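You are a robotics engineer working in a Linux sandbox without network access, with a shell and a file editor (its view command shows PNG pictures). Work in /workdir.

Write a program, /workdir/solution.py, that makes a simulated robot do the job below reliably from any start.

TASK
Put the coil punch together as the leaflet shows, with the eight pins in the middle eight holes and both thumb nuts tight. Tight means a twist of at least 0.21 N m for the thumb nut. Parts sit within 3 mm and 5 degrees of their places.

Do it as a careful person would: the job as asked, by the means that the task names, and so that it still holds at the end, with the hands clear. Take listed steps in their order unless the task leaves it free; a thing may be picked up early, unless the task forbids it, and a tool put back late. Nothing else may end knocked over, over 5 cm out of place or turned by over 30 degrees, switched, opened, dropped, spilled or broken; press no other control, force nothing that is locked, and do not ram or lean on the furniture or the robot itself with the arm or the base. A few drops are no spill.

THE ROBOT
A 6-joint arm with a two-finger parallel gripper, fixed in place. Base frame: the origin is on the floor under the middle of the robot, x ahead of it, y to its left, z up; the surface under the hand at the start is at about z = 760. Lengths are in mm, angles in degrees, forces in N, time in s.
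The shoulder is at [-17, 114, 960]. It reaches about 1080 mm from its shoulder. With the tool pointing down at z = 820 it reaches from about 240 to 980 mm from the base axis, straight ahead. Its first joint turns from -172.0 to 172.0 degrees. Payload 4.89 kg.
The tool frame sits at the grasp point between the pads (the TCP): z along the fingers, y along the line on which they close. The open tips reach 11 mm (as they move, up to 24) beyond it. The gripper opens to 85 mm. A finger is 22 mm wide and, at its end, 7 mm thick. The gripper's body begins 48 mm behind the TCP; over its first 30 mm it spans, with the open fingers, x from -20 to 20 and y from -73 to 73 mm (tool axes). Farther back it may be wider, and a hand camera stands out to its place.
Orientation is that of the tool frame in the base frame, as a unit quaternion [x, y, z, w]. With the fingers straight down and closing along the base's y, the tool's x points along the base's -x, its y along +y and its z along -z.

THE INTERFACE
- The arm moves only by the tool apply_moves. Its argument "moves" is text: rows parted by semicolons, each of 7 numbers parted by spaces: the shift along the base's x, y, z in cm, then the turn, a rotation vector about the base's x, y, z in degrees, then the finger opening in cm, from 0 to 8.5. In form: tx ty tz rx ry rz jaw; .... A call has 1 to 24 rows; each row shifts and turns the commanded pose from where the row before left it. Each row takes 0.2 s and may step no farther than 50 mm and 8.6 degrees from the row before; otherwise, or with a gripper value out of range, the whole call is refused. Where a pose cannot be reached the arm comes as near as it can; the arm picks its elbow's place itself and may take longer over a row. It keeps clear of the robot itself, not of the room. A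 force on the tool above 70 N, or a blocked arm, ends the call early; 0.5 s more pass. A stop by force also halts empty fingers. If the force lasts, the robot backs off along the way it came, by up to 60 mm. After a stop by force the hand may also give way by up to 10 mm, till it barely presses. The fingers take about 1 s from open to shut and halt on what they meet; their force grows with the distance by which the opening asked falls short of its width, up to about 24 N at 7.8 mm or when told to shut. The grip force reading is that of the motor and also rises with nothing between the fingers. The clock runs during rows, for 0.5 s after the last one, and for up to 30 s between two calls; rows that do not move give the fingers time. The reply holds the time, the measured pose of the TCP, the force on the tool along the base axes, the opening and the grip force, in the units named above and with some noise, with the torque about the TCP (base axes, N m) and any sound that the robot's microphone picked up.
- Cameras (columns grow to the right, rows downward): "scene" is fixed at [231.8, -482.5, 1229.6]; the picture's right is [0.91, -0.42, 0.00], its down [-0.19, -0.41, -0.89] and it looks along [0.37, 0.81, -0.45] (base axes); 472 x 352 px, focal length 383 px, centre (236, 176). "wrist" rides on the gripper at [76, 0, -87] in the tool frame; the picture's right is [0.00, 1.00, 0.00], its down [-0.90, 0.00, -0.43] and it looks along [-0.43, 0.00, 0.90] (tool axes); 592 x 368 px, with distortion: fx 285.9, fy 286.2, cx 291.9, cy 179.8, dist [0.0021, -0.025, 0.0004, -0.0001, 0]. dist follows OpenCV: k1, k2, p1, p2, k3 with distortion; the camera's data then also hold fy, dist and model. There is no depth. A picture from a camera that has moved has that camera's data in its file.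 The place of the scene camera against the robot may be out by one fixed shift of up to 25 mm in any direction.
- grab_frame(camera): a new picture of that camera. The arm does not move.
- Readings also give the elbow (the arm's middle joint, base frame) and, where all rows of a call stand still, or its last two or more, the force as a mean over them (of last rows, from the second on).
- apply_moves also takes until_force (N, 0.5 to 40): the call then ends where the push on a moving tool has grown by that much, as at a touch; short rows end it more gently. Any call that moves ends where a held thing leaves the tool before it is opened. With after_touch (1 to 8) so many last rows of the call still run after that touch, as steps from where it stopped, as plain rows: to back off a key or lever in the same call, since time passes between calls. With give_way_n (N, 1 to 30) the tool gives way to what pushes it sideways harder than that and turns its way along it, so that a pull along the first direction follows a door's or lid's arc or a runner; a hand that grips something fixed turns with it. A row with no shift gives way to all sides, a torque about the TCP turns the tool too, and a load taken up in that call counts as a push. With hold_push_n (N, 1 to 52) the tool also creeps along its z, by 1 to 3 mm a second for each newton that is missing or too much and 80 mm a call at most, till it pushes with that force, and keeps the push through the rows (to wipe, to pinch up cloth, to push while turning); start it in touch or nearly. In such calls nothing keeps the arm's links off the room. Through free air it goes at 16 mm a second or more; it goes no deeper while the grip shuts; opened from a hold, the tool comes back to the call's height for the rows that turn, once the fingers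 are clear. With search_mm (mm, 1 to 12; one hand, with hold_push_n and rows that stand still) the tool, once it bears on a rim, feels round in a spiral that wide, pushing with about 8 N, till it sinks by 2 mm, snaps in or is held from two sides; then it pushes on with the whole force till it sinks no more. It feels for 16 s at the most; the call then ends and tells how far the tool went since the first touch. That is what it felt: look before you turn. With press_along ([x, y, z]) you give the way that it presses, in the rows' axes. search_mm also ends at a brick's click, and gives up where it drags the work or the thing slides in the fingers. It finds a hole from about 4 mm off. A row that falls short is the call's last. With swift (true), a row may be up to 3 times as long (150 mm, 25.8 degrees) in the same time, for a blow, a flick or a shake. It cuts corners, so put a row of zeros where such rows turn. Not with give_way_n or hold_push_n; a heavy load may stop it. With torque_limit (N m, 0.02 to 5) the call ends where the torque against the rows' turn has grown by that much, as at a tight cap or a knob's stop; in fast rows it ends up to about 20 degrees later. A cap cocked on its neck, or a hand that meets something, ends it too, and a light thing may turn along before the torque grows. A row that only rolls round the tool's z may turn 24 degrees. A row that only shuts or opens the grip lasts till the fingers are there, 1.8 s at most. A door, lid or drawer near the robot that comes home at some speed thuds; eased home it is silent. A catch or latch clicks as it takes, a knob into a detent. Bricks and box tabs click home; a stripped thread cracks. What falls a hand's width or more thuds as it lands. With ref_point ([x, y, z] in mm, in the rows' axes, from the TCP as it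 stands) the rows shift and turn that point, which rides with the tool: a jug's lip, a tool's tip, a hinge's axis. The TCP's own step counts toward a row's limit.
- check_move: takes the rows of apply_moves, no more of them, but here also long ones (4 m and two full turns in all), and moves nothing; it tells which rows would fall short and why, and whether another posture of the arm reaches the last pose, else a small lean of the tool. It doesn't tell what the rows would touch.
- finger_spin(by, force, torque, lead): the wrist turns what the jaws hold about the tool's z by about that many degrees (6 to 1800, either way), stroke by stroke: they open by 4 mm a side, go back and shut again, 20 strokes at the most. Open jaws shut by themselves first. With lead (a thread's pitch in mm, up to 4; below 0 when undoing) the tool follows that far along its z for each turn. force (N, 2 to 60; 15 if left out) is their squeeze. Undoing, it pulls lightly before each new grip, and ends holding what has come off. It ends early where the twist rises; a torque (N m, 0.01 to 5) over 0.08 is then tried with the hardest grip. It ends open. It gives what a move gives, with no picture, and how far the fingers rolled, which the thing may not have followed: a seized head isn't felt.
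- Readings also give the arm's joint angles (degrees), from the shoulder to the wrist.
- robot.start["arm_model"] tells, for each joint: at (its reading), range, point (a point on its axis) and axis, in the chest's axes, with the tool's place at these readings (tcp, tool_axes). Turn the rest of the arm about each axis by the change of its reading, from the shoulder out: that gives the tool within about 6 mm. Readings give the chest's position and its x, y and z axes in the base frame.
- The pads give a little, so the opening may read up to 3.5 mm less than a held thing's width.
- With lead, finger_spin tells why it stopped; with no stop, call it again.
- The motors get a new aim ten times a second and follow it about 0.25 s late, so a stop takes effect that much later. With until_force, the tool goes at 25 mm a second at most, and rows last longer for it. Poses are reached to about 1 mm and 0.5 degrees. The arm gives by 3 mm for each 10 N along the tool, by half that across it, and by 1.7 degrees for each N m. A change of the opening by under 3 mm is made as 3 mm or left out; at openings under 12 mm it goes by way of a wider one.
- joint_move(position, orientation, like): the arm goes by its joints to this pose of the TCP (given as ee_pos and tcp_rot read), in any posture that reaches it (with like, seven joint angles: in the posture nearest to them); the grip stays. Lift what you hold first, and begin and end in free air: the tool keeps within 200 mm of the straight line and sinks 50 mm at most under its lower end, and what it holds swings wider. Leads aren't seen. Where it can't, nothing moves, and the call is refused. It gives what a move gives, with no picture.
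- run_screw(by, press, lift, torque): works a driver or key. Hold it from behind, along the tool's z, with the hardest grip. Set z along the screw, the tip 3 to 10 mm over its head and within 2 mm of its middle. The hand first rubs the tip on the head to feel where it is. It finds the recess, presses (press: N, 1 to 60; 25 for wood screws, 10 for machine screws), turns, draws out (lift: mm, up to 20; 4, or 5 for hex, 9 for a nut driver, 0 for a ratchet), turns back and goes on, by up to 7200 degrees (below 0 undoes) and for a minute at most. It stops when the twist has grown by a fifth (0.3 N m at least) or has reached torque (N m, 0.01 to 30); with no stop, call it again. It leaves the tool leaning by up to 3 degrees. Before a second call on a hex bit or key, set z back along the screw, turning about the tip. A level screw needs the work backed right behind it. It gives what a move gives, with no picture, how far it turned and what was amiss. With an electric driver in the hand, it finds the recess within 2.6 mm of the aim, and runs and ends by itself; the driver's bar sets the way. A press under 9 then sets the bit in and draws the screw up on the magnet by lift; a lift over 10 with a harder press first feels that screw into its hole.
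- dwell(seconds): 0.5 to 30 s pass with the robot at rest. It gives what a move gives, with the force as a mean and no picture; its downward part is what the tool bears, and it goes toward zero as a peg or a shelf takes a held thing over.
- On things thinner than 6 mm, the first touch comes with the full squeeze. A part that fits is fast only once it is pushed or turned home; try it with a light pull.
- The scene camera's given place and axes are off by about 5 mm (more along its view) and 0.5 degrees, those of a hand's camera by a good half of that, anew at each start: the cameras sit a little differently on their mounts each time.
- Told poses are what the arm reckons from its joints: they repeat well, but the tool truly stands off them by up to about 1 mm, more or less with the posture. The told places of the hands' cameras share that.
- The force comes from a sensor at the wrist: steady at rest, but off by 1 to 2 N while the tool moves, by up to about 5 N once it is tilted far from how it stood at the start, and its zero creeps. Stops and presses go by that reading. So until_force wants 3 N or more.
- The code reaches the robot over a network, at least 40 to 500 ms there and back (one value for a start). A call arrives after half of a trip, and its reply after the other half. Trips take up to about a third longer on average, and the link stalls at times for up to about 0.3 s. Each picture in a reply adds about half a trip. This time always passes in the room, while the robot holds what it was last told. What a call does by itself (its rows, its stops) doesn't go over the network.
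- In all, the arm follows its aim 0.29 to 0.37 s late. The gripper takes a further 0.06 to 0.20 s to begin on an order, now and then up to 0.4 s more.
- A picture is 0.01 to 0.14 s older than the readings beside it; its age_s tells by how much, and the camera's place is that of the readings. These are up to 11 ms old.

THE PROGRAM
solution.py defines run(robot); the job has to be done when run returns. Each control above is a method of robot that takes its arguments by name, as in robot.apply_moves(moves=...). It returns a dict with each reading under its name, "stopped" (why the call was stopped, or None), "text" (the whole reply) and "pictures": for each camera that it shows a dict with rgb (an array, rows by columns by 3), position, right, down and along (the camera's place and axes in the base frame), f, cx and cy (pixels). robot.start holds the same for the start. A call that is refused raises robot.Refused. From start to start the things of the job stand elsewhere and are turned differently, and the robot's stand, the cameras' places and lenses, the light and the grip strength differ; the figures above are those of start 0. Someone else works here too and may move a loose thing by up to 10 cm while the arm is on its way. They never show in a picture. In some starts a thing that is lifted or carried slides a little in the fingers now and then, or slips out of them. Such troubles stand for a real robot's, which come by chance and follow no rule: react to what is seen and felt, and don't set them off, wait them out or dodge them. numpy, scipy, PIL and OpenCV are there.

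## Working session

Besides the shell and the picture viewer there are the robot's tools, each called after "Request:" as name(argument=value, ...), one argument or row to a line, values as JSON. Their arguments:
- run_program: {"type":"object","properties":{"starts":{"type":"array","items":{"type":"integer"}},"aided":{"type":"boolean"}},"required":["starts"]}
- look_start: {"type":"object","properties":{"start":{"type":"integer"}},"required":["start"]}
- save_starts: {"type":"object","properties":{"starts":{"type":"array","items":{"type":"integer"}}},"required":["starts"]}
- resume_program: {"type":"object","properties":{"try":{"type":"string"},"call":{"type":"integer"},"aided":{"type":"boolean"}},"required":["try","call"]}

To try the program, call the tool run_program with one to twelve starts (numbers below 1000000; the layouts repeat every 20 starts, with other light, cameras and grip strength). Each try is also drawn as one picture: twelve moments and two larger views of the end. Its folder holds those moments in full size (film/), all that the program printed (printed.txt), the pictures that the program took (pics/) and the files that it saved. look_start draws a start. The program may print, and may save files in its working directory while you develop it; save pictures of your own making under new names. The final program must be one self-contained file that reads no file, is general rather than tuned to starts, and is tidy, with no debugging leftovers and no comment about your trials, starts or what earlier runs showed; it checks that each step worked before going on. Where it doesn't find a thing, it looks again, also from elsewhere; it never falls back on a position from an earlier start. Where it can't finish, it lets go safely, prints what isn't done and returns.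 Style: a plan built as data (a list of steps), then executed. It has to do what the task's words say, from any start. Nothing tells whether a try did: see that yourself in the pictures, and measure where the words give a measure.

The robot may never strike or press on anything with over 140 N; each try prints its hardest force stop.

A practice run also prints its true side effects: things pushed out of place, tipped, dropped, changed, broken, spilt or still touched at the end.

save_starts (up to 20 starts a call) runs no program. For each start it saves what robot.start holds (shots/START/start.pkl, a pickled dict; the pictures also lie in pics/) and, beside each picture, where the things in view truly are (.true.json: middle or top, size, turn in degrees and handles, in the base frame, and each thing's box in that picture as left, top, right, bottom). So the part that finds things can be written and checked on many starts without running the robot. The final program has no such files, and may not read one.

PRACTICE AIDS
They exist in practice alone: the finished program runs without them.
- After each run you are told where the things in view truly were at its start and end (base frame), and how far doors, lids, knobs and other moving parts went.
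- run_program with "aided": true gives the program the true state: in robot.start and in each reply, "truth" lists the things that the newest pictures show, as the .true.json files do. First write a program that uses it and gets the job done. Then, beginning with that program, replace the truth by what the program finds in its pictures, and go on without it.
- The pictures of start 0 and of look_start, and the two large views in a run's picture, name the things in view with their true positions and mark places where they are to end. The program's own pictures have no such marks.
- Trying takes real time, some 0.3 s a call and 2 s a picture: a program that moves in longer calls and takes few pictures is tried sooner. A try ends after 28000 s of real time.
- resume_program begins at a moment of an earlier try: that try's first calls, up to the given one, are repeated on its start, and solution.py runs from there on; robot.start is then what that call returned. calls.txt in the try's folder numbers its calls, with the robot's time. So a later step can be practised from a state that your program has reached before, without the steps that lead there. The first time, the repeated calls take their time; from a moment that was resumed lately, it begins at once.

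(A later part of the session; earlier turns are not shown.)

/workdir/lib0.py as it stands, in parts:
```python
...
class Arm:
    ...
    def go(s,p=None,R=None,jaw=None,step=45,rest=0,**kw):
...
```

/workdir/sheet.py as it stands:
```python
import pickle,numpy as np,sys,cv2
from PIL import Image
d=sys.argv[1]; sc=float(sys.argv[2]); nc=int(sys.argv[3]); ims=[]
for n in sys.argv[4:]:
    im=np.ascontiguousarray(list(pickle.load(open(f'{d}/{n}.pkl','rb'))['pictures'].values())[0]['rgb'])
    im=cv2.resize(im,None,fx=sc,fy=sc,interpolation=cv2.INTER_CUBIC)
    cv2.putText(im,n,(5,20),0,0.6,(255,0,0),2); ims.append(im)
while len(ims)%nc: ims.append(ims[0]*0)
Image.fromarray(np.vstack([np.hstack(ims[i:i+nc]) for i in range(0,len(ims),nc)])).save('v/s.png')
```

```bash
cd /workdir; head -c 2200 runs/005_start1/printed.txt; python3 sheet.py runs/005_start1 1.25 3 g0 g1 g2 g3 g4 g5; cp v/s.png v/s1.png;  python3 sheet.py runs/005_start1 1 3 w85 w60 w40 w20 w0
```

```text
[ 393.3 -686.7 1097.8] {'at': [-14.46, 1.03, 0.0, 106.14, 107.16, 90.01, -14.32], 'range': [[-170.0, 170.0], [-95.0, 112.0], [0.0, 0.0], [2.0, 164.0], [-66.0, 273.0], [-170.0, 170.0], [-175.0, 175.0]], 'point': [[60.0, 0.0, 0.0], [94.5, 133.6, 0.0], [94.5, 133.6, 0.0], [69.2, 4.9, 424.9], [431.8, -88.6, 309.2], [463.5, 34.3, 309.2], [560.4, 9.4, 209.2]], 'axis': [[0.0, 0.0, 1.0], [0.2496, 0.9683, 0.0], [0.0, 0.0, 0.0], [0.2496, 0.9683, 0.0], [-0.2496, -0.9683, 0.0], [-0.9683, 0.2496, 0.0001], [-0.0002, -0.0002, -1.0]], 'slides': [False, False, False, False, False, False, False], 'tcp': [560.3, 9.3, 67.1], 'tool_axes': [[-1.0, 0.0023, 0.0002], [0.0023, 1.0, -0.0002], [-0.0002, -0.0002, -1.0]]}
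still 0.9 [560.2, 9.3, 1027.0] [0.001, 1.0, 0.0, 0.0] [0.1, 0.2, -0.3] 85.0 0.0 [-14.5, 1.0, 0.0, 106.1, 107.2, 90.0, -14.3] None
still 1.8 [560.2, 9.3, 1026.9] [0.001, 1.0, 0.0, 0.0] [-0.1, -0.1, -0.1] 85.0 0.0 [-14.5, 1.0, 0.0, 106.1, 107.2, 90.0, -14.3] None
still 2.8 [560.2, 9.3, 1027.0] [0.001, 1.0, 0.0, 0.0] [0.0, 0.0, -0.1] 85.0 0.1 [-14.5, 1.0, 0.0, 106.1, 107.2, 90.0, -14.3] None
x+0.2mm 3.7 [560.2, 9.4, 1027.0] [0.001, 1.0, 0.0, 0.0] [0.1, 0.3, 0.0] 85.0 0.1 [-14.5, 1.0, 0.0, 106.1, 107.2, 90.0, -14.3] None
x+0.2mm 4.6 [560.2, 9.3, 1027.0] [0.001, 1.0, 0.0, 0.0] [0.0, 0.1, -0.1] 85.0 0.0 [-14.5, 1.0, 0.0, 106.1, 107.2, 90.0, -14.3] None
x+0.2mm 5.6 [560.2, 9.3, 1027.0] [0.001, 1.0, 0.0, 0.0] [0.2, 0.3, -0.2] 85.0 0.2 [-14.5, 1.0, 0.0, 106.1, 107.2, 90.0, -14.3] None
x+0.2mm 6.5 [561.2, 8.8, 1027.1] [0.001, 1.0, 0.0, 0.0] [-0.3, 0.2, 0.0] 85.0 0.2 [-14.5, 1.2, 0.0, 106.0, 107.2, 90.0, -14.3] None
fast 9.3 [561.6, 302.3, 1027.8] [0.001, 1.0, 0.0, 0.0] [-0.4, -0.1, -0.1] 85.0 0.0 [17.8, 12.6, 0.0, 93.0, 105.6, 90.0, 18.0] None
still 11.2 [560.8, 303.9, 1027.5] [0.001, 1.0, 0.0, 0.0] [-0.1, 0.3, 0.2] 85.0 0.1 [18.0, 12.6, 0.0, 93.0, 105.6, 90.0, 18.2] None
fast 13.1 [560.8, 9.4, 1027.2] [0.001, 1.0, 0.002, 0.0] [0.0, 0.3, -0.3] 85.0 0.1 [-14.5, 1.0, 0.0, 106.1, 107.1, 89.8, -14.4] None
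still 14.1 [560.8, 9.7, 1027.1] [0.001, 1.0, 0.0, 0.0] [0.2, 0.4, -0.1] 85.0 0.1 [-14.4, 1.1, 0.0, 106.1, 107.1, 90.0, -14.3] None
rot 16.0 [561.4, 9.6, 1027.1] [0.933, -0.36, -0.001, 0
```

View /workdir/v/s1.png

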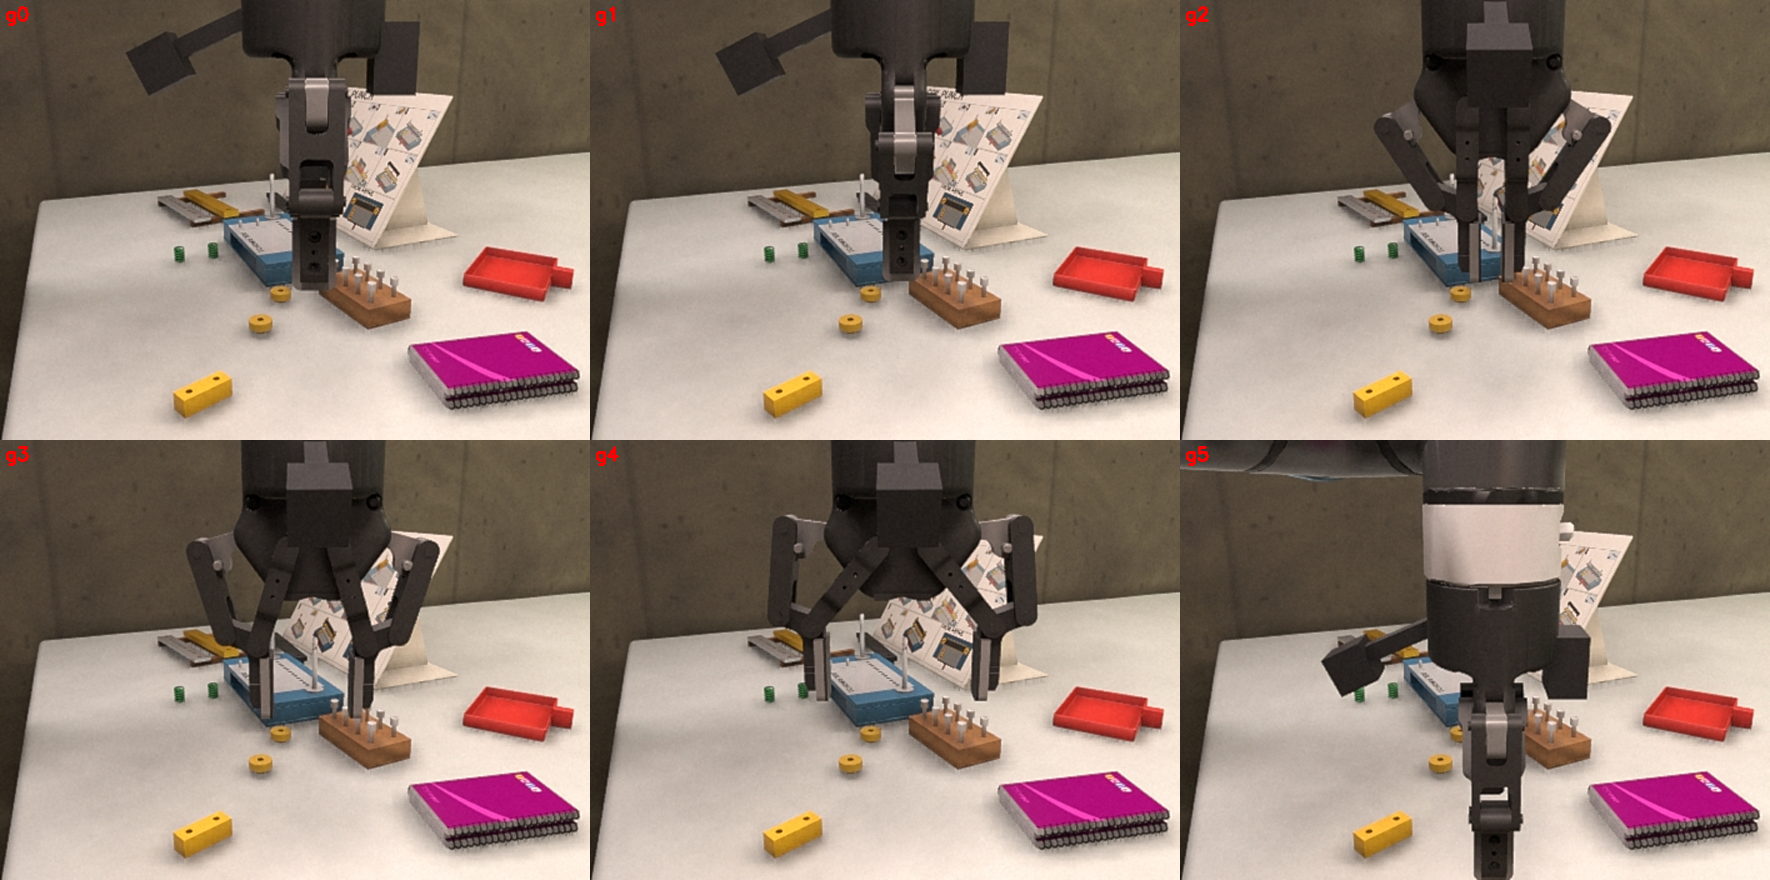

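View /workdir/v/s.png

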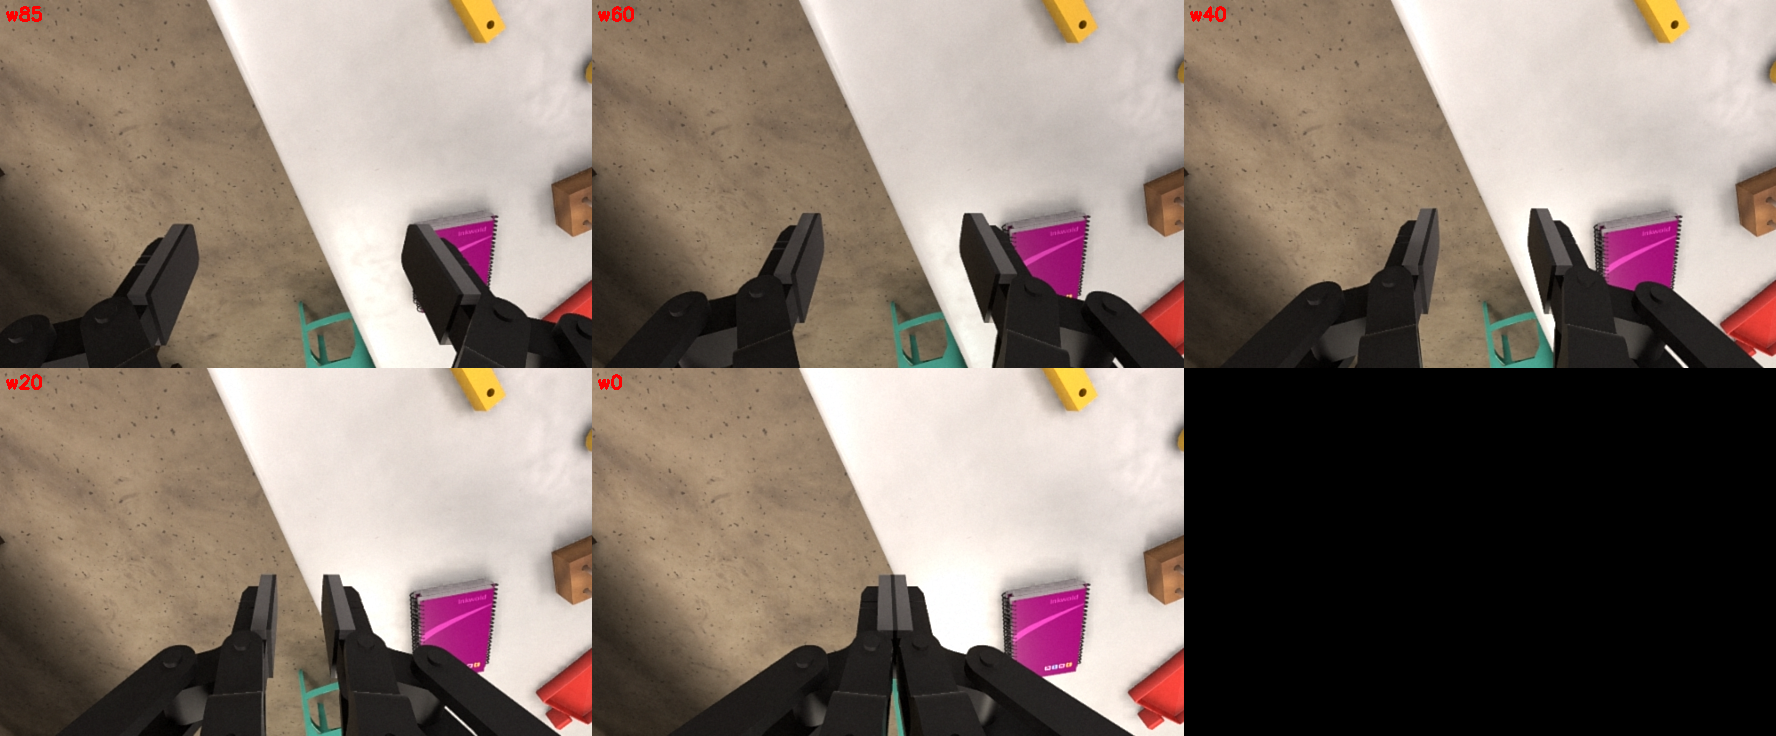

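```bash
cd /workdir; python3 - <<'E'
import pickle,numpy as np
from scipy.spatial.transform import Rotation as Rot
np.set_printoptions(precision=3,suppress=True,linewidth=200)
for s in range(0,20,2):
    d=pickle.load(open(f'shots/{s}/start.pkl','rb')); c=d['pictures']['wrist']
    R=Rot.from_quat(d['tcp_rot']).as_matrix()
    print(s,R.T@(c['position']-np.array(d['ee_pos'])),R.T@c['along'],R.T@c['right'],c['f'],c['fy'],c['cx'],c['cy'],c['dist'],c['rgb'].shape,d['pictures']['scene']['f'], d['arm_model']['point'][0])
E
cat lib0.py > solution.py; cat >> solution.py <<'E'
def run(robot):
    a=Arm(robot)
    rng=np.random.default_rng(0)
    log=[]
    a.go([700,161,1030]); a.go([720,161,930])
    c=a.p.copy()
    for mag in (0.4,1,2,5,15,40):
        for i in range(12):
            d=rng.normal(size=3); d*=mag/np.linalg.norm(d)
            if np.linalg.norm(a.p+d-c)>45: d=-d
            r=a.go(a.p+d)
            r2=a.go()
            log.append((mag,d,a.p.copy(),r['ee_pos'],r2['ee_pos'],r2['joint angles'],r2['tcp_rot']))
    for i in range(10):
        a.go(c+[0,0,20]); r=a.go(c); r2=a.go()
        log.append((-1,np.array([0,0,-20]),a.p.copy(),r['ee_pos'],r2['ee_pos'],r2['joint angles'],r2['tcp_rot']))
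        c=c+[0.2,0.1,0]
    pickle.dump(log,open('log.pkl','wb'))
E
```

```text
0 [ 76.    0.5 -86.8] [-0.43   0.001  0.903] [ 0.001  1.    -0.   ] 285.9 286.2 291.9 179.8 [ 0.002 -0.025  0.    -0.     0.   ] (368, 592, 3) 383.4 [60.0, 0.0, 0.0]
2 [ 77.   0. -87.] [-0.432  0.001  0.902] [ 0.     1.    -0.001] 285.9 286.2 291.9 179.8 [ 0.002 -0.025  0.    -0.     0.   ] (368, 592, 3) 410.7 [60.0, 0.0, 0.0]
4 [ 75.8  -0.1 -86.9] [-0.43   0.001  0.903] [-0.     1.    -0.001] 285.9 286.2 291.9 179.8 [ 0.002 -0.025  0.    -0.     0.   ] (368, 592, 3) 483.6 [60.0, 0.0, 0.0]
6 [ 76.9    -0.154 -87.   ] [-0.43  -0.     0.903] [-0.001  1.     0.   ] 285.9 286.2 291.9 179.8 [ 0.002 -0.025  0.    -0.     0.   ] (368, 592, 3) 483.6 [60.0, 0.0, 0.0]
8 [ 77.   -0.2 -87. ] [-0.43  -0.001  0.903] [-0.001  1.     0.001] 285.9 286.2 291.9 179.8 [ 0.002 -0.025  0.    -0.     0.   ] (368, 592, 3) 483.6 [60.0, 0.0, 0.0]
10 [ 76.65    1.028 -87.206] [-0.43  -0.001  0.903] [0.    1.    0.002] 285.9 286.2 291.9 179.8 [ 0.002 -0.025  0.    -0.     0.   ] (368, 592, 3) 483.6 [60.0, 0.0, 0.0]
12 [ 76.5   0.9 -87. ] [-0.43  -0.     0.903] [-0.001  1.    -0.   ] 285.9 286.2 291.9 179.8 [ 0.002 -0.025  0.    -0.     0.   ] (368, 592, 3) 483.6 [60.0, 0.0, 0.0]
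14 [ 76.    0.  -86.9] [-0.431  0.001  0.902] [ 0.     1.    -0.001] 285.9 286.2 291.9 179.8 [ 0.002 -0.025  0.    -0.     0.   ] (368, 592, 3) 483.6 [60.0, 0.0, 0.0]
16 [ 75.4   0.2 -86.8] [-0.429 -0.001  0.903] [-0.001  1.     0.001] 285.9 286.2 291.9 179.8 [ 0.002 -0.025  0.    -0.     0.   ] (368, 592, 3) 383.7 [60.0, 0.0, 0.0]
18 [ 76.626   0.4   -87.053] [-0.431  0.001  0.903] [ 0.     1.    -0.001] 285.9 286.2 291.9 179.8 [ 0.002 -0.025  0.    -0.     0.   ] (368, 592, 3) 412.7 [60.0, 0.0, 0.0]
```

Request:
run_program(
  starts=[1],
)

```text
start 1: the program ran to its end; ended at 165 s after 176 calls; force stops 0; side effects: none; picture: runs/006_start1/film.png
truly, at the start (base frame, mm): punch base middle [700.0, 161.0, 823.0], turned -90.0 degrees; chip tray middle [1010.0, -80.0, 775.0], turned 37.0 degrees; paper stop middle [484.0, -203.0, 770.0], turned -69.0 degrees; stripper plate middle [598.0, 491.0, 777.0], turned -80.0 degrees; pin carrier middle [662.0, 503.0, 780.0], turned -80.0 degrees; pressure bar middle [814.0, 421.0, 770.0], turned 85.0 degrees; punch pin middle [715.0, -25.0, 790.0], turned -85.0 degrees; punch pin middle [718.0, -55.0, 790.0], turned -85.0 degrees; punch pin middle [721.0, -85.0, 790.0], turned -85.0 degrees; punch pin middle [724.0, -115.0, 790.0], turned -85.0 degrees; punch pin middle [751.0, -22.0, 790.0], turned -85.0 degrees; punch pin middle [754.0, -52.0, 790.0], turned -85.0 degrees; punch pin middle [757.0, -82.0, 790.0], turned -85.0 degrees; punch pin middle [759.0, -111.0, 790.0], turned -85.0 degrees; die spring middle [595.0, 200.0, 772.0], turned -130.0 degrees; die spring middle [538.0, 204.0, 772.0], turned -106.0 degrees
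truly, at the end (base frame, mm): punch base middle [700.0, 161.0, 823.0], turned -90.0 degrees; chip tray middle [1010.0, -80.0, 775.0], turned 37.0 degrees; paper stop middle [484.0, -203.0, 770.0], turned -69.0 degrees; stripper plate middle [598.0, 491.0, 777.0], turned -80.0 degrees; pin carrier middle [662.0, 503.0, 780.0], turned -80.0 degrees; pressure bar middle [814.0, 421.0, 770.0], turned 85.0 degrees; punch pin middle [715.0, -25.0, 790.0], turned -85.0 degrees; punch pin middle [718.0, -55.0, 790.0], turned -85.0 degrees; punch pin middle [721.0, -85.0, 790.0], turned -85.0 degrees; punch pin middle [724.0, -115.0, 790.0], turned -85.0 degrees; punch pin middle [751.0, -22.0, 790.0], turned -85.0 degrees; punch pin middle [754.0, -52.0, 790.0], turned -85.0 degrees; punch pin middle [757.0, -82.0, 790.0], turned -85.0 degrees; punch pin middle [759.0, -111.0, 790.0], turned -85.0 degrees; die spring middle [595.0, 200.0, 772.0], turned -130.0 degrees; die spring middle [538.0, 204.0, 772.0], turned -106.0 degrees
```

```bash
cd /workdir; python3 - <<'E'
import pickle,numpy as np
np.set_printoptions(precision=2,suppress=True,linewidth=200,sign=' ')
L=pickle.load(open('runs/006_start1/log.pkl','rb'))
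for i,(m,d,c,e1,e2,j,q) in enumerate(L):
    if i%12<7 or m<0: print(m,d,np.array(e1)-c,np.array(e2)-c,q)
E
```

```text
0.4 [ 0.08 -0.08  0.38] [ 0.42 -0.32  0.72] [ 0.42 -0.32  0.32] [0.001, 1.0, 0.0, 0.0]
0.4 [ 0.06 -0.33  0.22] [ 0.36  0.01  0.19] [ 0.36  0.01  0.19] [0.001, 1.0, 0.0, 0.0]
0.4 [ 0.3   0.22 -0.16] [ 0.06 -0.21  0.35] [ 0.06 -0.21  0.35] [0.001, 1.0, 0.0, 0.0]
0.4 [-0.36 -0.18  0.01] [ 0.42 -0.03  0.34] [ 0.42 -0.03  0.34] [0.001, 1.0, 0.0, 0.0]
0.4 [-0.35 -0.03 -0.19] [ 0.77  0.    0.53] [ 0.77  0.    0.53] [0.001, 1.0, 0.0, 0.0]
0.4 [-0.3  -0.23 -0.13] [ 0.78 -0.57  0.56] [ 0.78 -0.57  0.56] [0.001, 1.0, 0.0, 0.0]
0.4 [ 0.15  0.37 -0.05] [ 0.63 -0.94  0.61] [ 0.63 -0.94  0.61] [0.001, 1.0, 0.0, 0.0]
1 [-0.64 -0.13  0.76] [ 0.03 -0.25  0.58] [ 0.33 -0.45  0.28] [0.001, 1.0, 0.0, 0.0]
1 [ 0.6  -0.51  0.61] [ 0.32 -0.14 -0.23] [ 0.42 -0.14 -0.23] [0.001, 1.0, 0.0, 0.0]
1 [ 0.85  0.49  0.17] [-0.33 -0.34  0.5 ] [-0.23 -0.34  0.5 ] [0.001, 1.0, 0.0, 0.0]
1 [-0.13  0.59  0.8 ] [ 0.3  -0.13 -0.3 ] [ 0.3  -0.13 -0.3 ] [0.001, 1.0, 0.0, 0.0]
1 [ 0.8   0.58  0.16] [-0.2  -0.11  0.34] [-0.2  -0.11  0.34] [0.001, 1.0, 0.0, 0.0]
1 [-0.88 -0.    0.48] [ 0.68 -0.11 -0.13] [ 0.68 -0.11 -0.13] [0.001, 1.0, 0.0, 0.0]
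1 [-0.91  0.28  0.3 ] [ 0.89  0.11 -0.24] [ 0.89  0.11 -0.24] [0.001, 1.0, 0.0, 0.0]
2 [ 0.93 -0.57  1.68] [ 0.4  -0.34  0.81] [ 0.6  -0.34  0.81] [0.001, 1.0, 0.0, 0.0]
2 [-1.51 -0.76  1.07] [ 0.71 -0.18  0.74] [ 0.61 -0.08  0.74] [0.001, 1.0, 0.0, 0.0]
2 [ 0.05  1.99  0.19] [ 0.26  0.23  0.36] [ 0.26  0.33  0.36] [0.001, 1.0, 0.0, 0.0]
2 [-0.96 -0.57 -1.66] [ 0.22 -0.4   0.41] [ 0.22 -0.5   0.11] [0.001, 1.0, 0.0, 0.0]
2 [-1.66  0.82  0.76] [-0.02 -0.62  0.66] [-0.02 -0.62  0.46] [0.001, 1.0, 0.0, 0.0]
2 [ 1.15 -0.67  1.5 ] [-0.26 -0.05 -0.04] [-0.36 -0.05 -0.04] [0.001, 1.0, 0.0, 0.0]
2 [-0.35  1.9  -0.52] [ 0.88 -0.65  0.38] [ 0.88 -0.65  0.38] [0.001, 1.0, 0.0, 0.0]
5 [-4.78  0.82 -1.23] [ 0.59 -0.48  0.7 ] [ 0.49 -0.38  0.7 ] [0.001, 1.0, 0.0, 0.0]
5 [ 2.26 -1.56  4.18] [ 0.03 -0.42  1.03] [ 0.43 -0.52  1.03] [0.001, 1.0, 0.0, 0.0]
5 [ 1.98 -2.16  4.05] [ 0.85 -0.16  1.17] [ 0.85 -0.26  0.97] [0.001, 1.0, 0.0, 0.0]
5 [ 2.25  2.62  3.61] [ 0.4  -0.67  0.26] [ 0.6  -0.67  0.36] [0.001, 1.0, 0.0, 0.0]
5 [ 3.4   3.65  0.33] [-0.   -0.42  0.33] [-0.1  -0.32  0.23] [0.001, 1.0, 0.0, 0.0]
5 [-4.39 -0.42 -2.37] [ 0.28 -0.31  0.6 ] [ 0.18 -0.11  0.7 ] [0.001, 1.0, 0.0, 0.0]
5 [-4.58  0.83 -1.83] [ 0.76 -0.54  0.43] [ 0.76 -0.54  0.43] [0.001, 1.0, 0.0, 0.0]
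15 [  2.44  -2.74 -14.54] [ 0.36 -0.28  0.63] [ 0.36 -0.18  0.53] [0.001, 1.0, 0.0, 0.0]
15 [-1.21 -8.93 11.99] [-0.03  0.14  0.93] [ 0.07  0.14  0.93] [0.001, 1.0, 0.0, 0.0]
15 [ -4.81   1.39 -14.14] [ 0.28 -0.25  0.28] [ 0.18 -0.15  0.38] [0.001, 1.0, 0.0, 0.0]
15 [ -4.88  -0.11 -14.18] [-0.34 -0.44  0.46] [-0.24 -0.44  0.56] [0.001, 1.0, 0.0, 0.0]
15 [  3.67  -1.3  -14.49] [ 0.18 -0.44  0.55] [ 0.18 -0.44  0.75] [0.001, 1.0, 0.0, 0.0]
15 [-14.56   3.12  -1.81] [ 0.94 -0.56  0.25] [ 0.44 -0.36  0.25] [0.001, 1.0, 0.0, 0.0]
15 [-4.17 -1.86 14.29] [ 0.41 -0.2   0.16] [ 0.51 -0.2   0.06] [0.001, 1.0, 0.0, 0.0]
40 [ -6.67 -34.    19.99] [-0.28  0.28 -0.05] [-0.08  0.18 -0.05] [0.001, 1.0, 0.0, 0.0]
40 [ 11.32  24.68 -29.37] [-0.5  -0.21  0.32] [-0.6  -0.21  0.52] [0.001, 1.0, 0.0, 0.0]
40 [ 12.63 -36.8   -9.31] [-0.13 -0.11  0.73] [-0.03 -0.21  0.63] [0.001, 1.0, 0.0, 0.0]
40 [  7.94  32.53  21.88] [-0.36 -0.14  0.35] [-0.26 -0.34  0.45] [0.002, 1.0, 0.0, 0.0]
40 [-38.67   1.8   10.07] [-0.19 -0.44  0.28] [ 0.01 -0.44  0.38] [0.001, 1.0, 0.0, 0.0]
40 [ 30.36 -23.69 -10.82] [-0.15 -0.25  0.6 ] [ 0.05 -0.15  0.9 ] [0.001, 1.0, 0.0, 0.0]
40 [ 18.83 -23.37  26.44] [ 0.32 -0.38  0.76] [ 0.22 -0.38  0.56] [0.001, 1.0, 0.0, 0.0]
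-1 [  0   0 -20] [-0.1 -0.2  0.9] [-0.2 -0.2  1. ] [0.001, 1.0, 0.0, 0.0]
-1 [  0   0 -20] [-0.6 -0.2  0.8] [-0.7 -0.2  0.9] [0.001, 1.0, 0.0, 0.0]
-1 [  0   0 -20] [ 0.2 -0.7  0.8] [ 0.1 -0.7  0.8] [0.001, 1.0, 0.0, 0.0]
-1 [  0   0 -20] [-0.1 -0.8  0.7] [-0.1 -0.8  0.7] [0.001, 1.0, 0.0, 0.0]
-1 [  0   0 -20] [-0.1 -0.2  0.8] [-0.2 -0.2  0.8] [0.001, 1.0, 0.0, 0.0]
-1 [  0   0 -20] [-0.3 -0.3  0.9] [-0.3 -0.3  0.9] [0.001, 1.0, 0.0, 0.0]
-1 [  0   0 -20] [-0.6 -0.3  0.5] [-0.6 -0.3  0.5] [0.001, 1.0, 0.0, 0.0]
-1 [  0   0 -20] [-0.  -0.7  0.9] [-0.  -0.7  0.9] [0.001, 1.0, 0.0, 0.0]
-1 [  0   0 -20] [-0.3 -0.9  1. ] [-0.3 -0.9  1.1] [0.001, 1.0, 0.0, 0.0]
-1 [  0   0 -20] [-0.3 -1.   0.5] [-0.3 -1.   0.5] [0.001, 1.0, 0.0, 0.0]
```

```bash
cd /workdir; cat > geo.py <<'E'
import pickle,numpy as np,cv2
from scipy.spatial.transform import Rotation as Rot
from scipy.optimize import least_squares
from scipy import ndimage as ndi
from PIL import Image
np.set_printoptions(precision=2,suppress=True,linewidth=200)
class V:
    def __init__(s,c):
        s.rgb=np.asarray(c['rgb']); s.p0=np.array(c['position'],float)
        s.R0=Rot.from_matrix(np.array([c['right'],c['down'],c['along']]).T).as_matrix()
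        s.K=np.array([[c['f'],0,c['cx']],[0,c.get('fy',c['f']),c['cy']],[0,0,1.]]); s.d=np.array(c.get('dist',[0]*5),float); s.fix(np.zeros(6))
    def fix(s,x):
        s.R=s.R0@Rot.from_rotvec(np.radians(x[3:])).as_matrix(); s.p=s.p0+s.R0@x[:3]
    def proj(s,P):
        q=(np.asarray(P,float)-s.p)@s.R; x=q[...,0]/q[...,2]; y=q[...,1]/q[...,2]; r=x*x+y*y; k1,k2,p1,p2,k3=s.d
        g=1+r*(k1+r*(k2+r*k3))
        return np.stack([s.K[0,0]*(x*g+2*p1*x*y+p2*(r+2*x*x))+s.K[0,2], s.K[1,1]*(y*g+p1*(r+2*y*y)+2*p2*x*y)+s.K[1,2]],-1)
    def ray(s,uv):
        n=cv2.undistortPoints(np.array(uv,float).reshape(-1,1,2),s.K,s.d).reshape(-1,2)
        return np.c_[n,np.ones(len(n))]@s.R.T
    def hit(s,uv,z):
        r=s.ray(uv); return s.p+r*((z-s.p[2])/r[:,2])[:,None]
def load(d,n): return V(list(pickle.load(open(f'{d}/{n}.pkl','rb'))['pictures'].values())[0])
def tri(obs):
    A=np.zeros((3,3));b=np.zeros(3)
    for v,uv in obs:
        r=v.ray(uv)[0];r/=np.linalg.norm(r);M=np.eye(3)-np.outer(r,r);A+=M;b+=M@v.p
    return np.linalg.solve(A,b)
def blob(v,uv,r):
    g=v.rgb.astype(float).mean(2); u0,v0=np.round(uv).astype(int)
    if min(u0,v0)<r or u0+r>=g.shape[1] or v0+r>=g.shape[0]: return None
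    w=g[v0-r:v0+r+1,u0-r:u0+r+1]; bg=np.median(np.r_[w[0],w[-1],w[:,0],w[:,-1]]); lo=w.min()
    if bg-lo<25: return None
    a=np.clip((bg-w)/(bg-lo)*2-0.5,0,1); l,n=ndi.label(a>0)
    k=l[np.unravel_index(w.argmin(),w.shape)]; a=a*(l==k)
    if a[0].any() or a[-1].any() or a[:,0].any() or a[:,-1].any(): return None
    c=ndi.center_of_mass(a); return np.array([c[1]+u0-r,c[0]+v0-r])
E
python3 - <<'E'
from geo import *
D='runs/004_start1'
v={n:load(D,n) for n in 'base0 base1 base2 base3 base4 base5 base6 pins0 pins1 stop0 spr0 spr1 bars0 bars1 pbar0 pbar1 tray0 tray1 nut0 nut1'.split()}
f=lambda x,y,c=0,r=0:((x-888*c+.5)/1.5-.5,(y-552*r+.5)/1.5-.5)
print('die1',tri([(v['base0'],f(319,152)),(v['base3'],f(317,783,0,1)),(v['base6'],f(1008,1352,1,2))]))
print('die12',tri([(v['base0'],f(563,155)),(v['base3'],f(559,784,0,1)),(v['base6'],f(1328,1353,1,2)),(v['base1'],f(1289,226,1,0))]))
print('dowel1 top',tri([(v['base0'],f(567,77)),(v['base3'],f(554,707,0,1)),(v['base6'],f(1311,1312,1,2))]))
print('dowel2 top',tri([(v['base0'],f(575,5)),(v['base3'],f(555,649,0,1)),(v['base6'],f(1306,1235,1,2))]))
print('post top',tri([(v['base0'],f(691,199)),(v['base3'],f(698,769,0,1)),(v['base5'],f(431,1371,0,2)),(v['base1'],f(1277,346,1,0))]))
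print('corner',tri([(v['base0'],f(644,220)),(v['base3'],f(652,852,0,1)),(v['base5'],f(495,1229,0,2)),(v['base1'],f(1233,301,1,0))]))
print('carrier h',tri([(v['bars0'],f(184,1304,0,2)),(v['bars1'],f(1130,1314,1,2))]),tri([(v['bars0'],f(692,1304,0,2)),(v['bars1'],f(1501,1315,1,2))]))
print('carrier h',tri([(v['bars0'],f(257,1304,0,2)),(v['bars1'],f(1183,1314,1,2))]),tri([(v['bars0'],f(620,1304,0,2)),(v['bars1'],f(1448,1315,1,2))]))
print('stop',v['stop0'].hit([f(440,585,0,1),f(439,710,0,1),f(407,749,0,1),f(471,749,0,1)],780))
for p in [(262,643),(449,834),(622,745)]: print('tray',v['tray0'].hit([f(*p,0,1)],780))
print('tray',tri([(v['tray0'],f(449,834,0,1)),(v['tray1'],f(1336,774,1,1)),]),tri([(v['tray0'],f(262,643,0,1)),(v['tray1'],f(1142,660,1,1)),]))
print('handle',v['tray0'].hit([f(323,783,0,1),f(338,797,0,1),f(374,773,0,1),f(359,757,0,1)],790))
print('block',tri([(v['pins0'],f(290,208)),(v['pins1'],f(1191,211,1,0))]),tri([(v['pins0'],f(245,12)),(v['pins1'],f(1108,90,1,0))]),tri([(v['pins0'],f(606,179)),(v['pins1'],f(1482,196,1,0))]))
E
```

```text
die1 [720.85  91.37 799.63]
die12 [722.99 231.76 798.7 ]
dowel1 top [680.84 226.79 813.92]
dowel2 top [648.93 226.8  814.48]
post top [723.73 261.1  884.86]
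corner [764.13 288.37 795.03]
carrier h [677.88 405.07 784.25] [643.02 602.1  785.22]
carrier h [673.09 433.36 783.98] [648.06 574.13 785.05]
stop [[ 464.45 -207.96  780.  ]
 [ 495.13 -196.46  780.  ]
 [ 509.78 -201.45  780.  ]
 [ 502.69 -182.92  780.  ]]
tray [[ 971.24 -154.74  780.  ]]
tray [[1088.71  -68.02  780.  ]]
tray [[1022.97   22.22  780.  ]]
tray [1091.55  -67.91  777.02] [ 972.02 -155.37  777.87]
handle [[1041.7  -137.42  790.  ]
 [1051.31 -130.75  790.  ]
 [1034.93 -109.27  790.  ]
 [1024.94 -116.05  790.  ]]
block [ 774.63 -126.82  785.55] [ 705.11 -131.4   786.9 ] [763.1   -0.04 785.98]
```

```bash
cd /workdir; cat > geofit.py <<'E'
from geo import *
def circ(cx,cy,z,r,n=16):
    a=np.arange(n)*2*np.pi/n; return np.c_[cx+r*np.cos(a),cy+r*np.sin(a),np.full(n,z)], np.c_[-np.sin(a),np.cos(a),0*a]
def line(a,b,n=20,m=0.08):
    a=np.array(a,float);b=np.array(b,float);t=np.linspace(m,1-m,n)[:,None]; return a+t*(b-a),np.tile((b-a)/np.linalg.norm(b-a),(n,1))
def rect(x0,x1,y0,y1,z,n=20):
    return [line([x0,y0,z],[x1,y0,z],n),line([x1,y0,z],[x1,y1,z],n),line([x1,y1,z],[x0,y1,z],n),line([x0,y1,z],[x0,y0,z],n)]
def sil(cx,cy,r,z0,z1,cam,n=12):
    d=np.array([cam[0]-cx,cam[1]-cy]);L=np.linalg.norm(d);a=np.arctan2(d[1],d[0]);b=np.arccos(min(1,r/L))
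    return [line([cx+r*np.cos(a+s*b),cy+r*np.sin(a+s*b),z0],[cx+r*np.cos(a+s*b),cy+r*np.sin(a+s*b),z1],n) for s in(1,-1)]
def search(v,uv,nn,R):
    s=np.arange(-R-1,R+1.01,0.25); t=np.c_[-nn[:,1],nn[:,0]]; im=v.rgb.astype(np.float32)
    pr=0
    for k in(-.7,0,.7):
        q=(uv[:,None]+nn[:,None]*s[None,:,None]+t[:,None]*k).astype(np.float32)
        pr=pr+cv2.remap(im,q[...,0],q[...,1],cv2.INTER_CUBIC)/3
    g=np.linalg.norm(ndi.gaussian_filter1d(pr,2,axis=1,order=1),axis=2)*4
    i=np.clip((g*np.exp(-(s/R)**2*.7)).argmax(1),1,len(s)-2); r=np.arange(len(uv))
    for _ in range(3): i=np.clip(i+(g[r,i+1]>g[r,i])-1*(g[r,i-1]>g[r,i]),1,len(s)-2)
    a,b,c=g[r,i-1],g[r,i],g[r,i+1]; o=s[i]+.25*np.clip(.5*(a-c)/np.minimum(a-2*b+c,-1e-6),-1,1)
    return o,b
def fit(items,par,views,pri,Rs=(5,3,2,1.5,1.5),pv=(.15,.05),show=None):
    """items: list of (model(par,camlocal)->edges, posefn(par), view names)"""
    keys=[k for k in par if k in pri]; names=sorted({n for it in items for n in it[2]})
    x0=np.r_[[par[k] for k in keys],np.zeros(6*len(names))]; x=x0.copy()
    sig=np.r_[[pri[k] for k in keys],([pv[0]]*3+[pv[1]]*3)*len(names)]
    def world(x):
        p=dict(par);p.update(zip(keys,x)); out=[]
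        for i,n in enumerate(names): views[n].fix(np.array([p['c%d'%j] for j in range(6)])+x[len(keys)+6*i:len(keys)+6*i+6])
        for m,pf,ns in items:
            X,Y,Z,A=pf(p);R=Rot.from_euler('z',A,degrees=True).as_matrix();t=np.array([X,Y,Z])
            for n in ns:
                e=m(p,(views[n].p-t)@R); P=np.vstack([a for a,b in e])@R.T+t;T=np.vstack([b for a,b in e])@R.T
                out.append((n,P,T))
        return p,out
    for R in Rs:
        C=[]
        for n,P,T in world(x)[1]:
            v=views[n];uv=v.proj(P);t=v.proj(P+T*.1)-uv;t/=np.linalg.norm(t,axis=1)[:,None];nn=np.c_[t[:,1],-t[:,0]]
            ok=(uv[:,0]>6)&(uv[:,0]<585)&(uv[:,1]>6)&((uv[:,1]<215)|((abs(uv[:,0]-298)<90)&(uv[:,1]<350)))
            o,b=search(v,np.where(ok[:,None],uv,50),nn,R); ok&=(b>6)&(abs(o)<R)
            C.append((ok,nn[ok],(uv+nn*o[:,None])[ok]))
        def res(x):
            r=np.concatenate([((views[n].proj(P[ok])-q)*nn).sum(1) for (n,P,T),(ok,nn,q) in zip(world(x)[1],C)])
            s=R/5; r=np.sign(r)*np.sqrt(np.log1p((r/s)**2))*.7
            return np.r_[r,(x-x0)/sig]
        x=least_squares(res,x,max_nfev=8,x_scale=np.minimum(sig,1)).x
    p,out=world(x)
    r=np.concatenate([((views[n].proj(P[ok])-q)*nn).sum(1) for (n,P,T),(ok,nn,q) in zip(out,C)])
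    print('med',np.median(abs(r)),len(r)); print({k:round(float(p[k]),2) for k in keys})
    return p,out
def draw(views,out,names,fn,sc=2,nc=2):
    ims=[]
    for n in names:
        im=cv2.resize(views[n].rgb,None,fx=sc,fy=sc,interpolation=cv2.INTER_CUBIC)
        for m,P,T in out:
            if m==n:
                for u in (views[n].proj(P)+.5)*sc-.5:
                    if 0<u[0]<im.shape[1] and 0<u[1]<im.shape[0]: cv2.circle(im,tuple(np.round(u).astype(int).tolist()),1,(255,0,255),-1)
        ims.append(im[:260*sc])
    while len(ims)%nc: ims.append(ims[0]*0)
    Image.fromarray(np.vstack([np.hstack(ims[i:i+nc]) for i in range(0,len(ims),nc)])).save(fn)
E
cat > g1.py <<'E'
from geofit import *
D='runs/004_start1'
v={n:load(D,n) for n in 'base0 base1 base2 base3 base4 base5 base6 pins0 pins1 stop0 spr0 spr1 bars0 bars1 pbar0 pbar1 tray0 tray1 nut0 nut1'.split()}
par=dict(c0=0,c1=0,c2=0,c3=0,c4=0,c5=0,bx=700,by=161.5,ba=-90,top=39,row=22,pitch=12.7,rd=3.3,gx=85,gy1=46,gy0=-65,rc=14,hc=3,px=100,rp=4,ph=125,rt=3,dx=-65.5,dy0=-51,dy1=-19,rdw=3,lx=-53)
def base(p,c):
    e=[circ((i-5.5)*p['pitch'],p['row'],p['top'],p['rd'],10) for i in range(12)]
    e+=rect(-p['gx'],p['gx'],p['gy0'],p['gy1'],p['top'])[1:]
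    for s in(-1,1):
        e+=[circ(s*p['px'],p['row'],p['top']+p['hc'],p['rc'],24),circ(s*p['px'],p['row'],p['ph'],p['rt'],10)]+sil(s*p['px'],p['row'],p['rp'],50,100,c)
    for y in(p['dy0'],p['dy1']): e+=sil(p['dx'],y,p['rdw'],p['top']+1,p['top']+11,c,6)
    return e
pri={k:3 for k in par}; pri.update(c3=.4,c4=.4,c5=.4,pitch=.1,row=.01,ph=.01,gy0=.01); 
N='base0 base1 base2 base3 base4 base5 base6'.split()
p,out=fit([(base,lambda p:(p['bx'],p['by'],760,p['ba']),N)],par,v,pri,Rs=(6,5,4,3,2,1.5,1.5))
pickle.dump(p,open('p1.pkl','wb'))
draw(v,out,['base3','base6','base5','base2'],'v/s.png',sc=2)
E
time python3 g1.py
```

```text
med 0.1134771726591953 1539
{'c0': 0.84, 'c1': -0.66, 'c2': 2.4, 'c3': -0.35, 'c4': -0.02, 'c5': -0.15, 'bx': 701.18, 'by': 163.09, 'ba': -90.58, 'top': 39.51, 'row': 22.0, 'pitch': 12.78, 'rd': 3.26, 'gx': 85.68, 'gy1': 44.55, 'gy0': -65.0, 'rc': 14.06, 'hc': 2.85, 'px': 98.63, 'rp': 3.99, 'ph': 125.0, 'rt': 3.07, 'dx': -62.99, 'dy0': -51.25, 'dy1': -19.3, 'rdw': 3.02, 'lx': -53.0}
real	0m35.717s
user	0m40.448s
sys	0m0.244s
```

View /workdir/v/s.png

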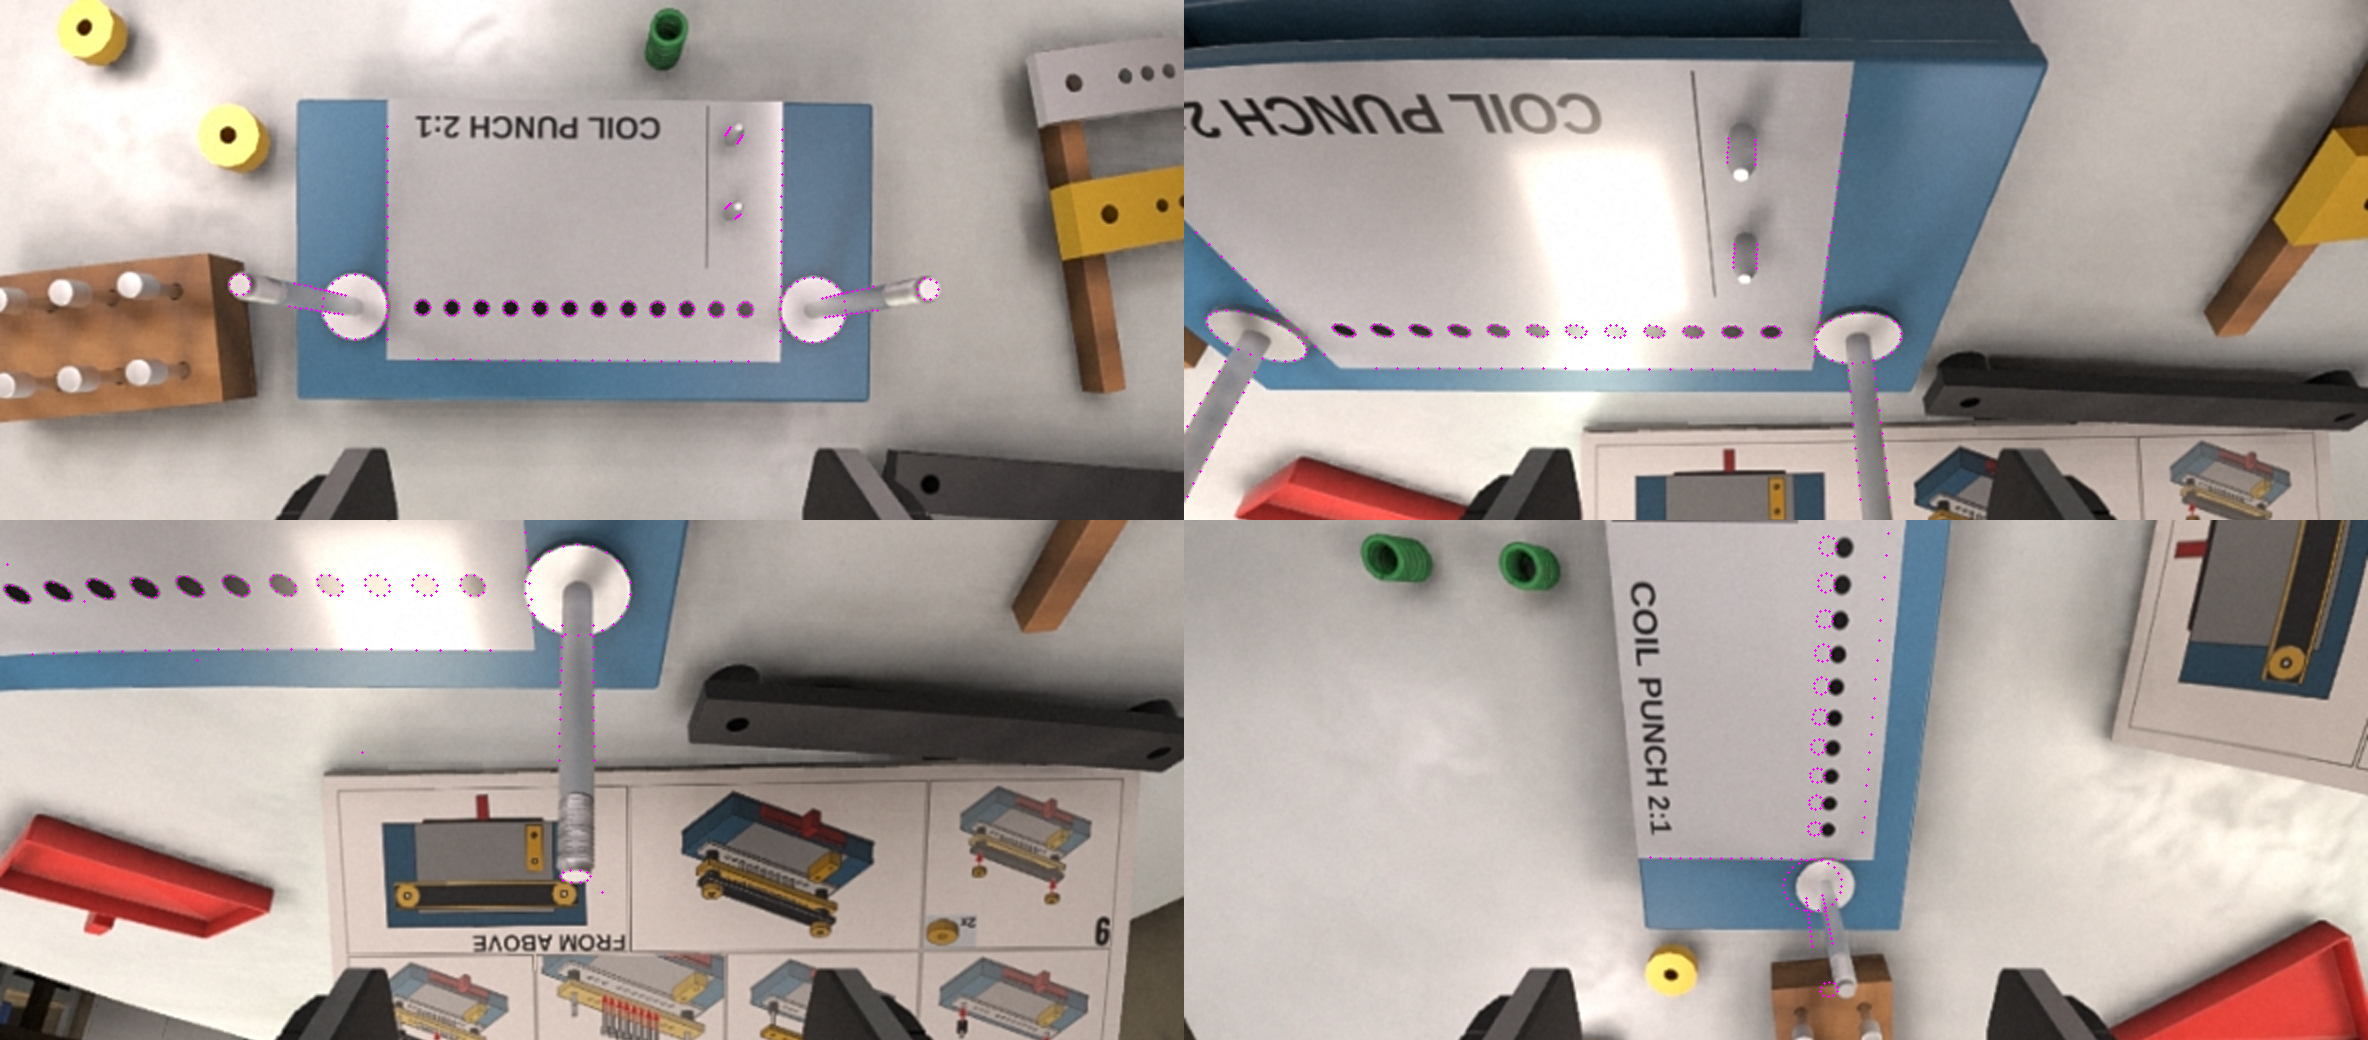

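```bash
cd /workdir; export OMP_NUM_THREADS=1; cat > g1b.py <<'E'
from geofit import *
D='runs/004_start1'
N='base0 base1 base2 base3 base4 base5 base6'.split()
v={n:load(D,n) for n in N}
p=pickle.load(open('p1.pkl','rb'))
def dies(x):
    R=Rot.from_euler('z',x[8],degrees=True).as_matrix()
    return np.array([[(i-5.5)*x[10],22,x[9]] for i in range(12)])@R.T+[x[6],x[7],760]
x=np.array([p['c%d'%j] for j in range(6)]+[p['bx'],p['by'],p['ba'],39.5,12.7])
obs=[]
for n in N:
    v[n].fix(x[:6])
    for i,P in enumerate(dies(x)):
        uv=v[n].proj(P)+{'base2':[7,0],'base1':[-3,0]}.get(n,[0,0]); b=blob(v[n],uv,9)
        if b is not None: obs.append((n,i,b))
def res(x):
    for n in N: v[n].fix(x[:6])
    P=dies(x); return np.r_[np.concatenate([v[n].proj(P[i])-b for n,i,b in obs]),(x[9]-39.5)*10,x[3:6]*.3]
s=least_squares(res,x,loss='soft_l1',f_scale=.3); print(s.x)
r=res(s.x)[:-4].reshape(-1,2)
for n in N: 
    k=[j for j,o in enumerate(obs) if o[0]==n]; print(n,len(k),r[k].mean(0),r[k].std(0), pickle.load(open(f'{D}/{n}.pkl','rb'))['pictures']['wrist']['age_s'])
E
python3 g1b.py
```

```text
[ -2.95   0.03   4.2   -0.58   0.04  -0.19 702.94 159.68 -90.53  40.08  12.71]
base0 12 [ 0.01 -0.06] [0.05 0.03] 0.042
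base1 0 [nan nan] [nan nan] 0.046
base2 10 [-0.07  0.07] [0.05 0.07] 0.025
base3 12 [-0.12  0.33] [0.06 0.04] 0.023
base4 12 [ 0.21 -0.27] [0.11 0.02] 0.021
base5 7 [-0.02 -0.06] [0.07 0.02] 0.05
base6 12 [-0.    0.03] [0.35 0.09] 0.042/workdir/g1b.py:22: RuntimeWarning: Mean of empty slice.
  k=[j for j,o in enumerate(obs) if o[0]==n]; print(n,len(k),r[k].mean(0),r[k].std(0), pickle.load(open(f'{D}/{n}.pkl','rb'))['pictures']['wrist']['age_s'])
numpy/_core/_methods.py:136: RuntimeWarning: invalid value encountered in divide
  ret = um.true_divide(
numpy/_core/_methods.py:222: RuntimeWarning: Degrees of freedom <= 0 for slice
  ret = _var(a, axis=axis, dtype=dtype, out=out, ddof=ddof,
numpy/_core/_methods.py:180: RuntimeWarning: invalid value encountered in divide
  arrmean = um.true_divide(arrmean, div, out=arrmean,
numpy/_core/_methods.py:211: RuntimeWarning: invalid value encountered in divide
  ret = um.true_divide(
```

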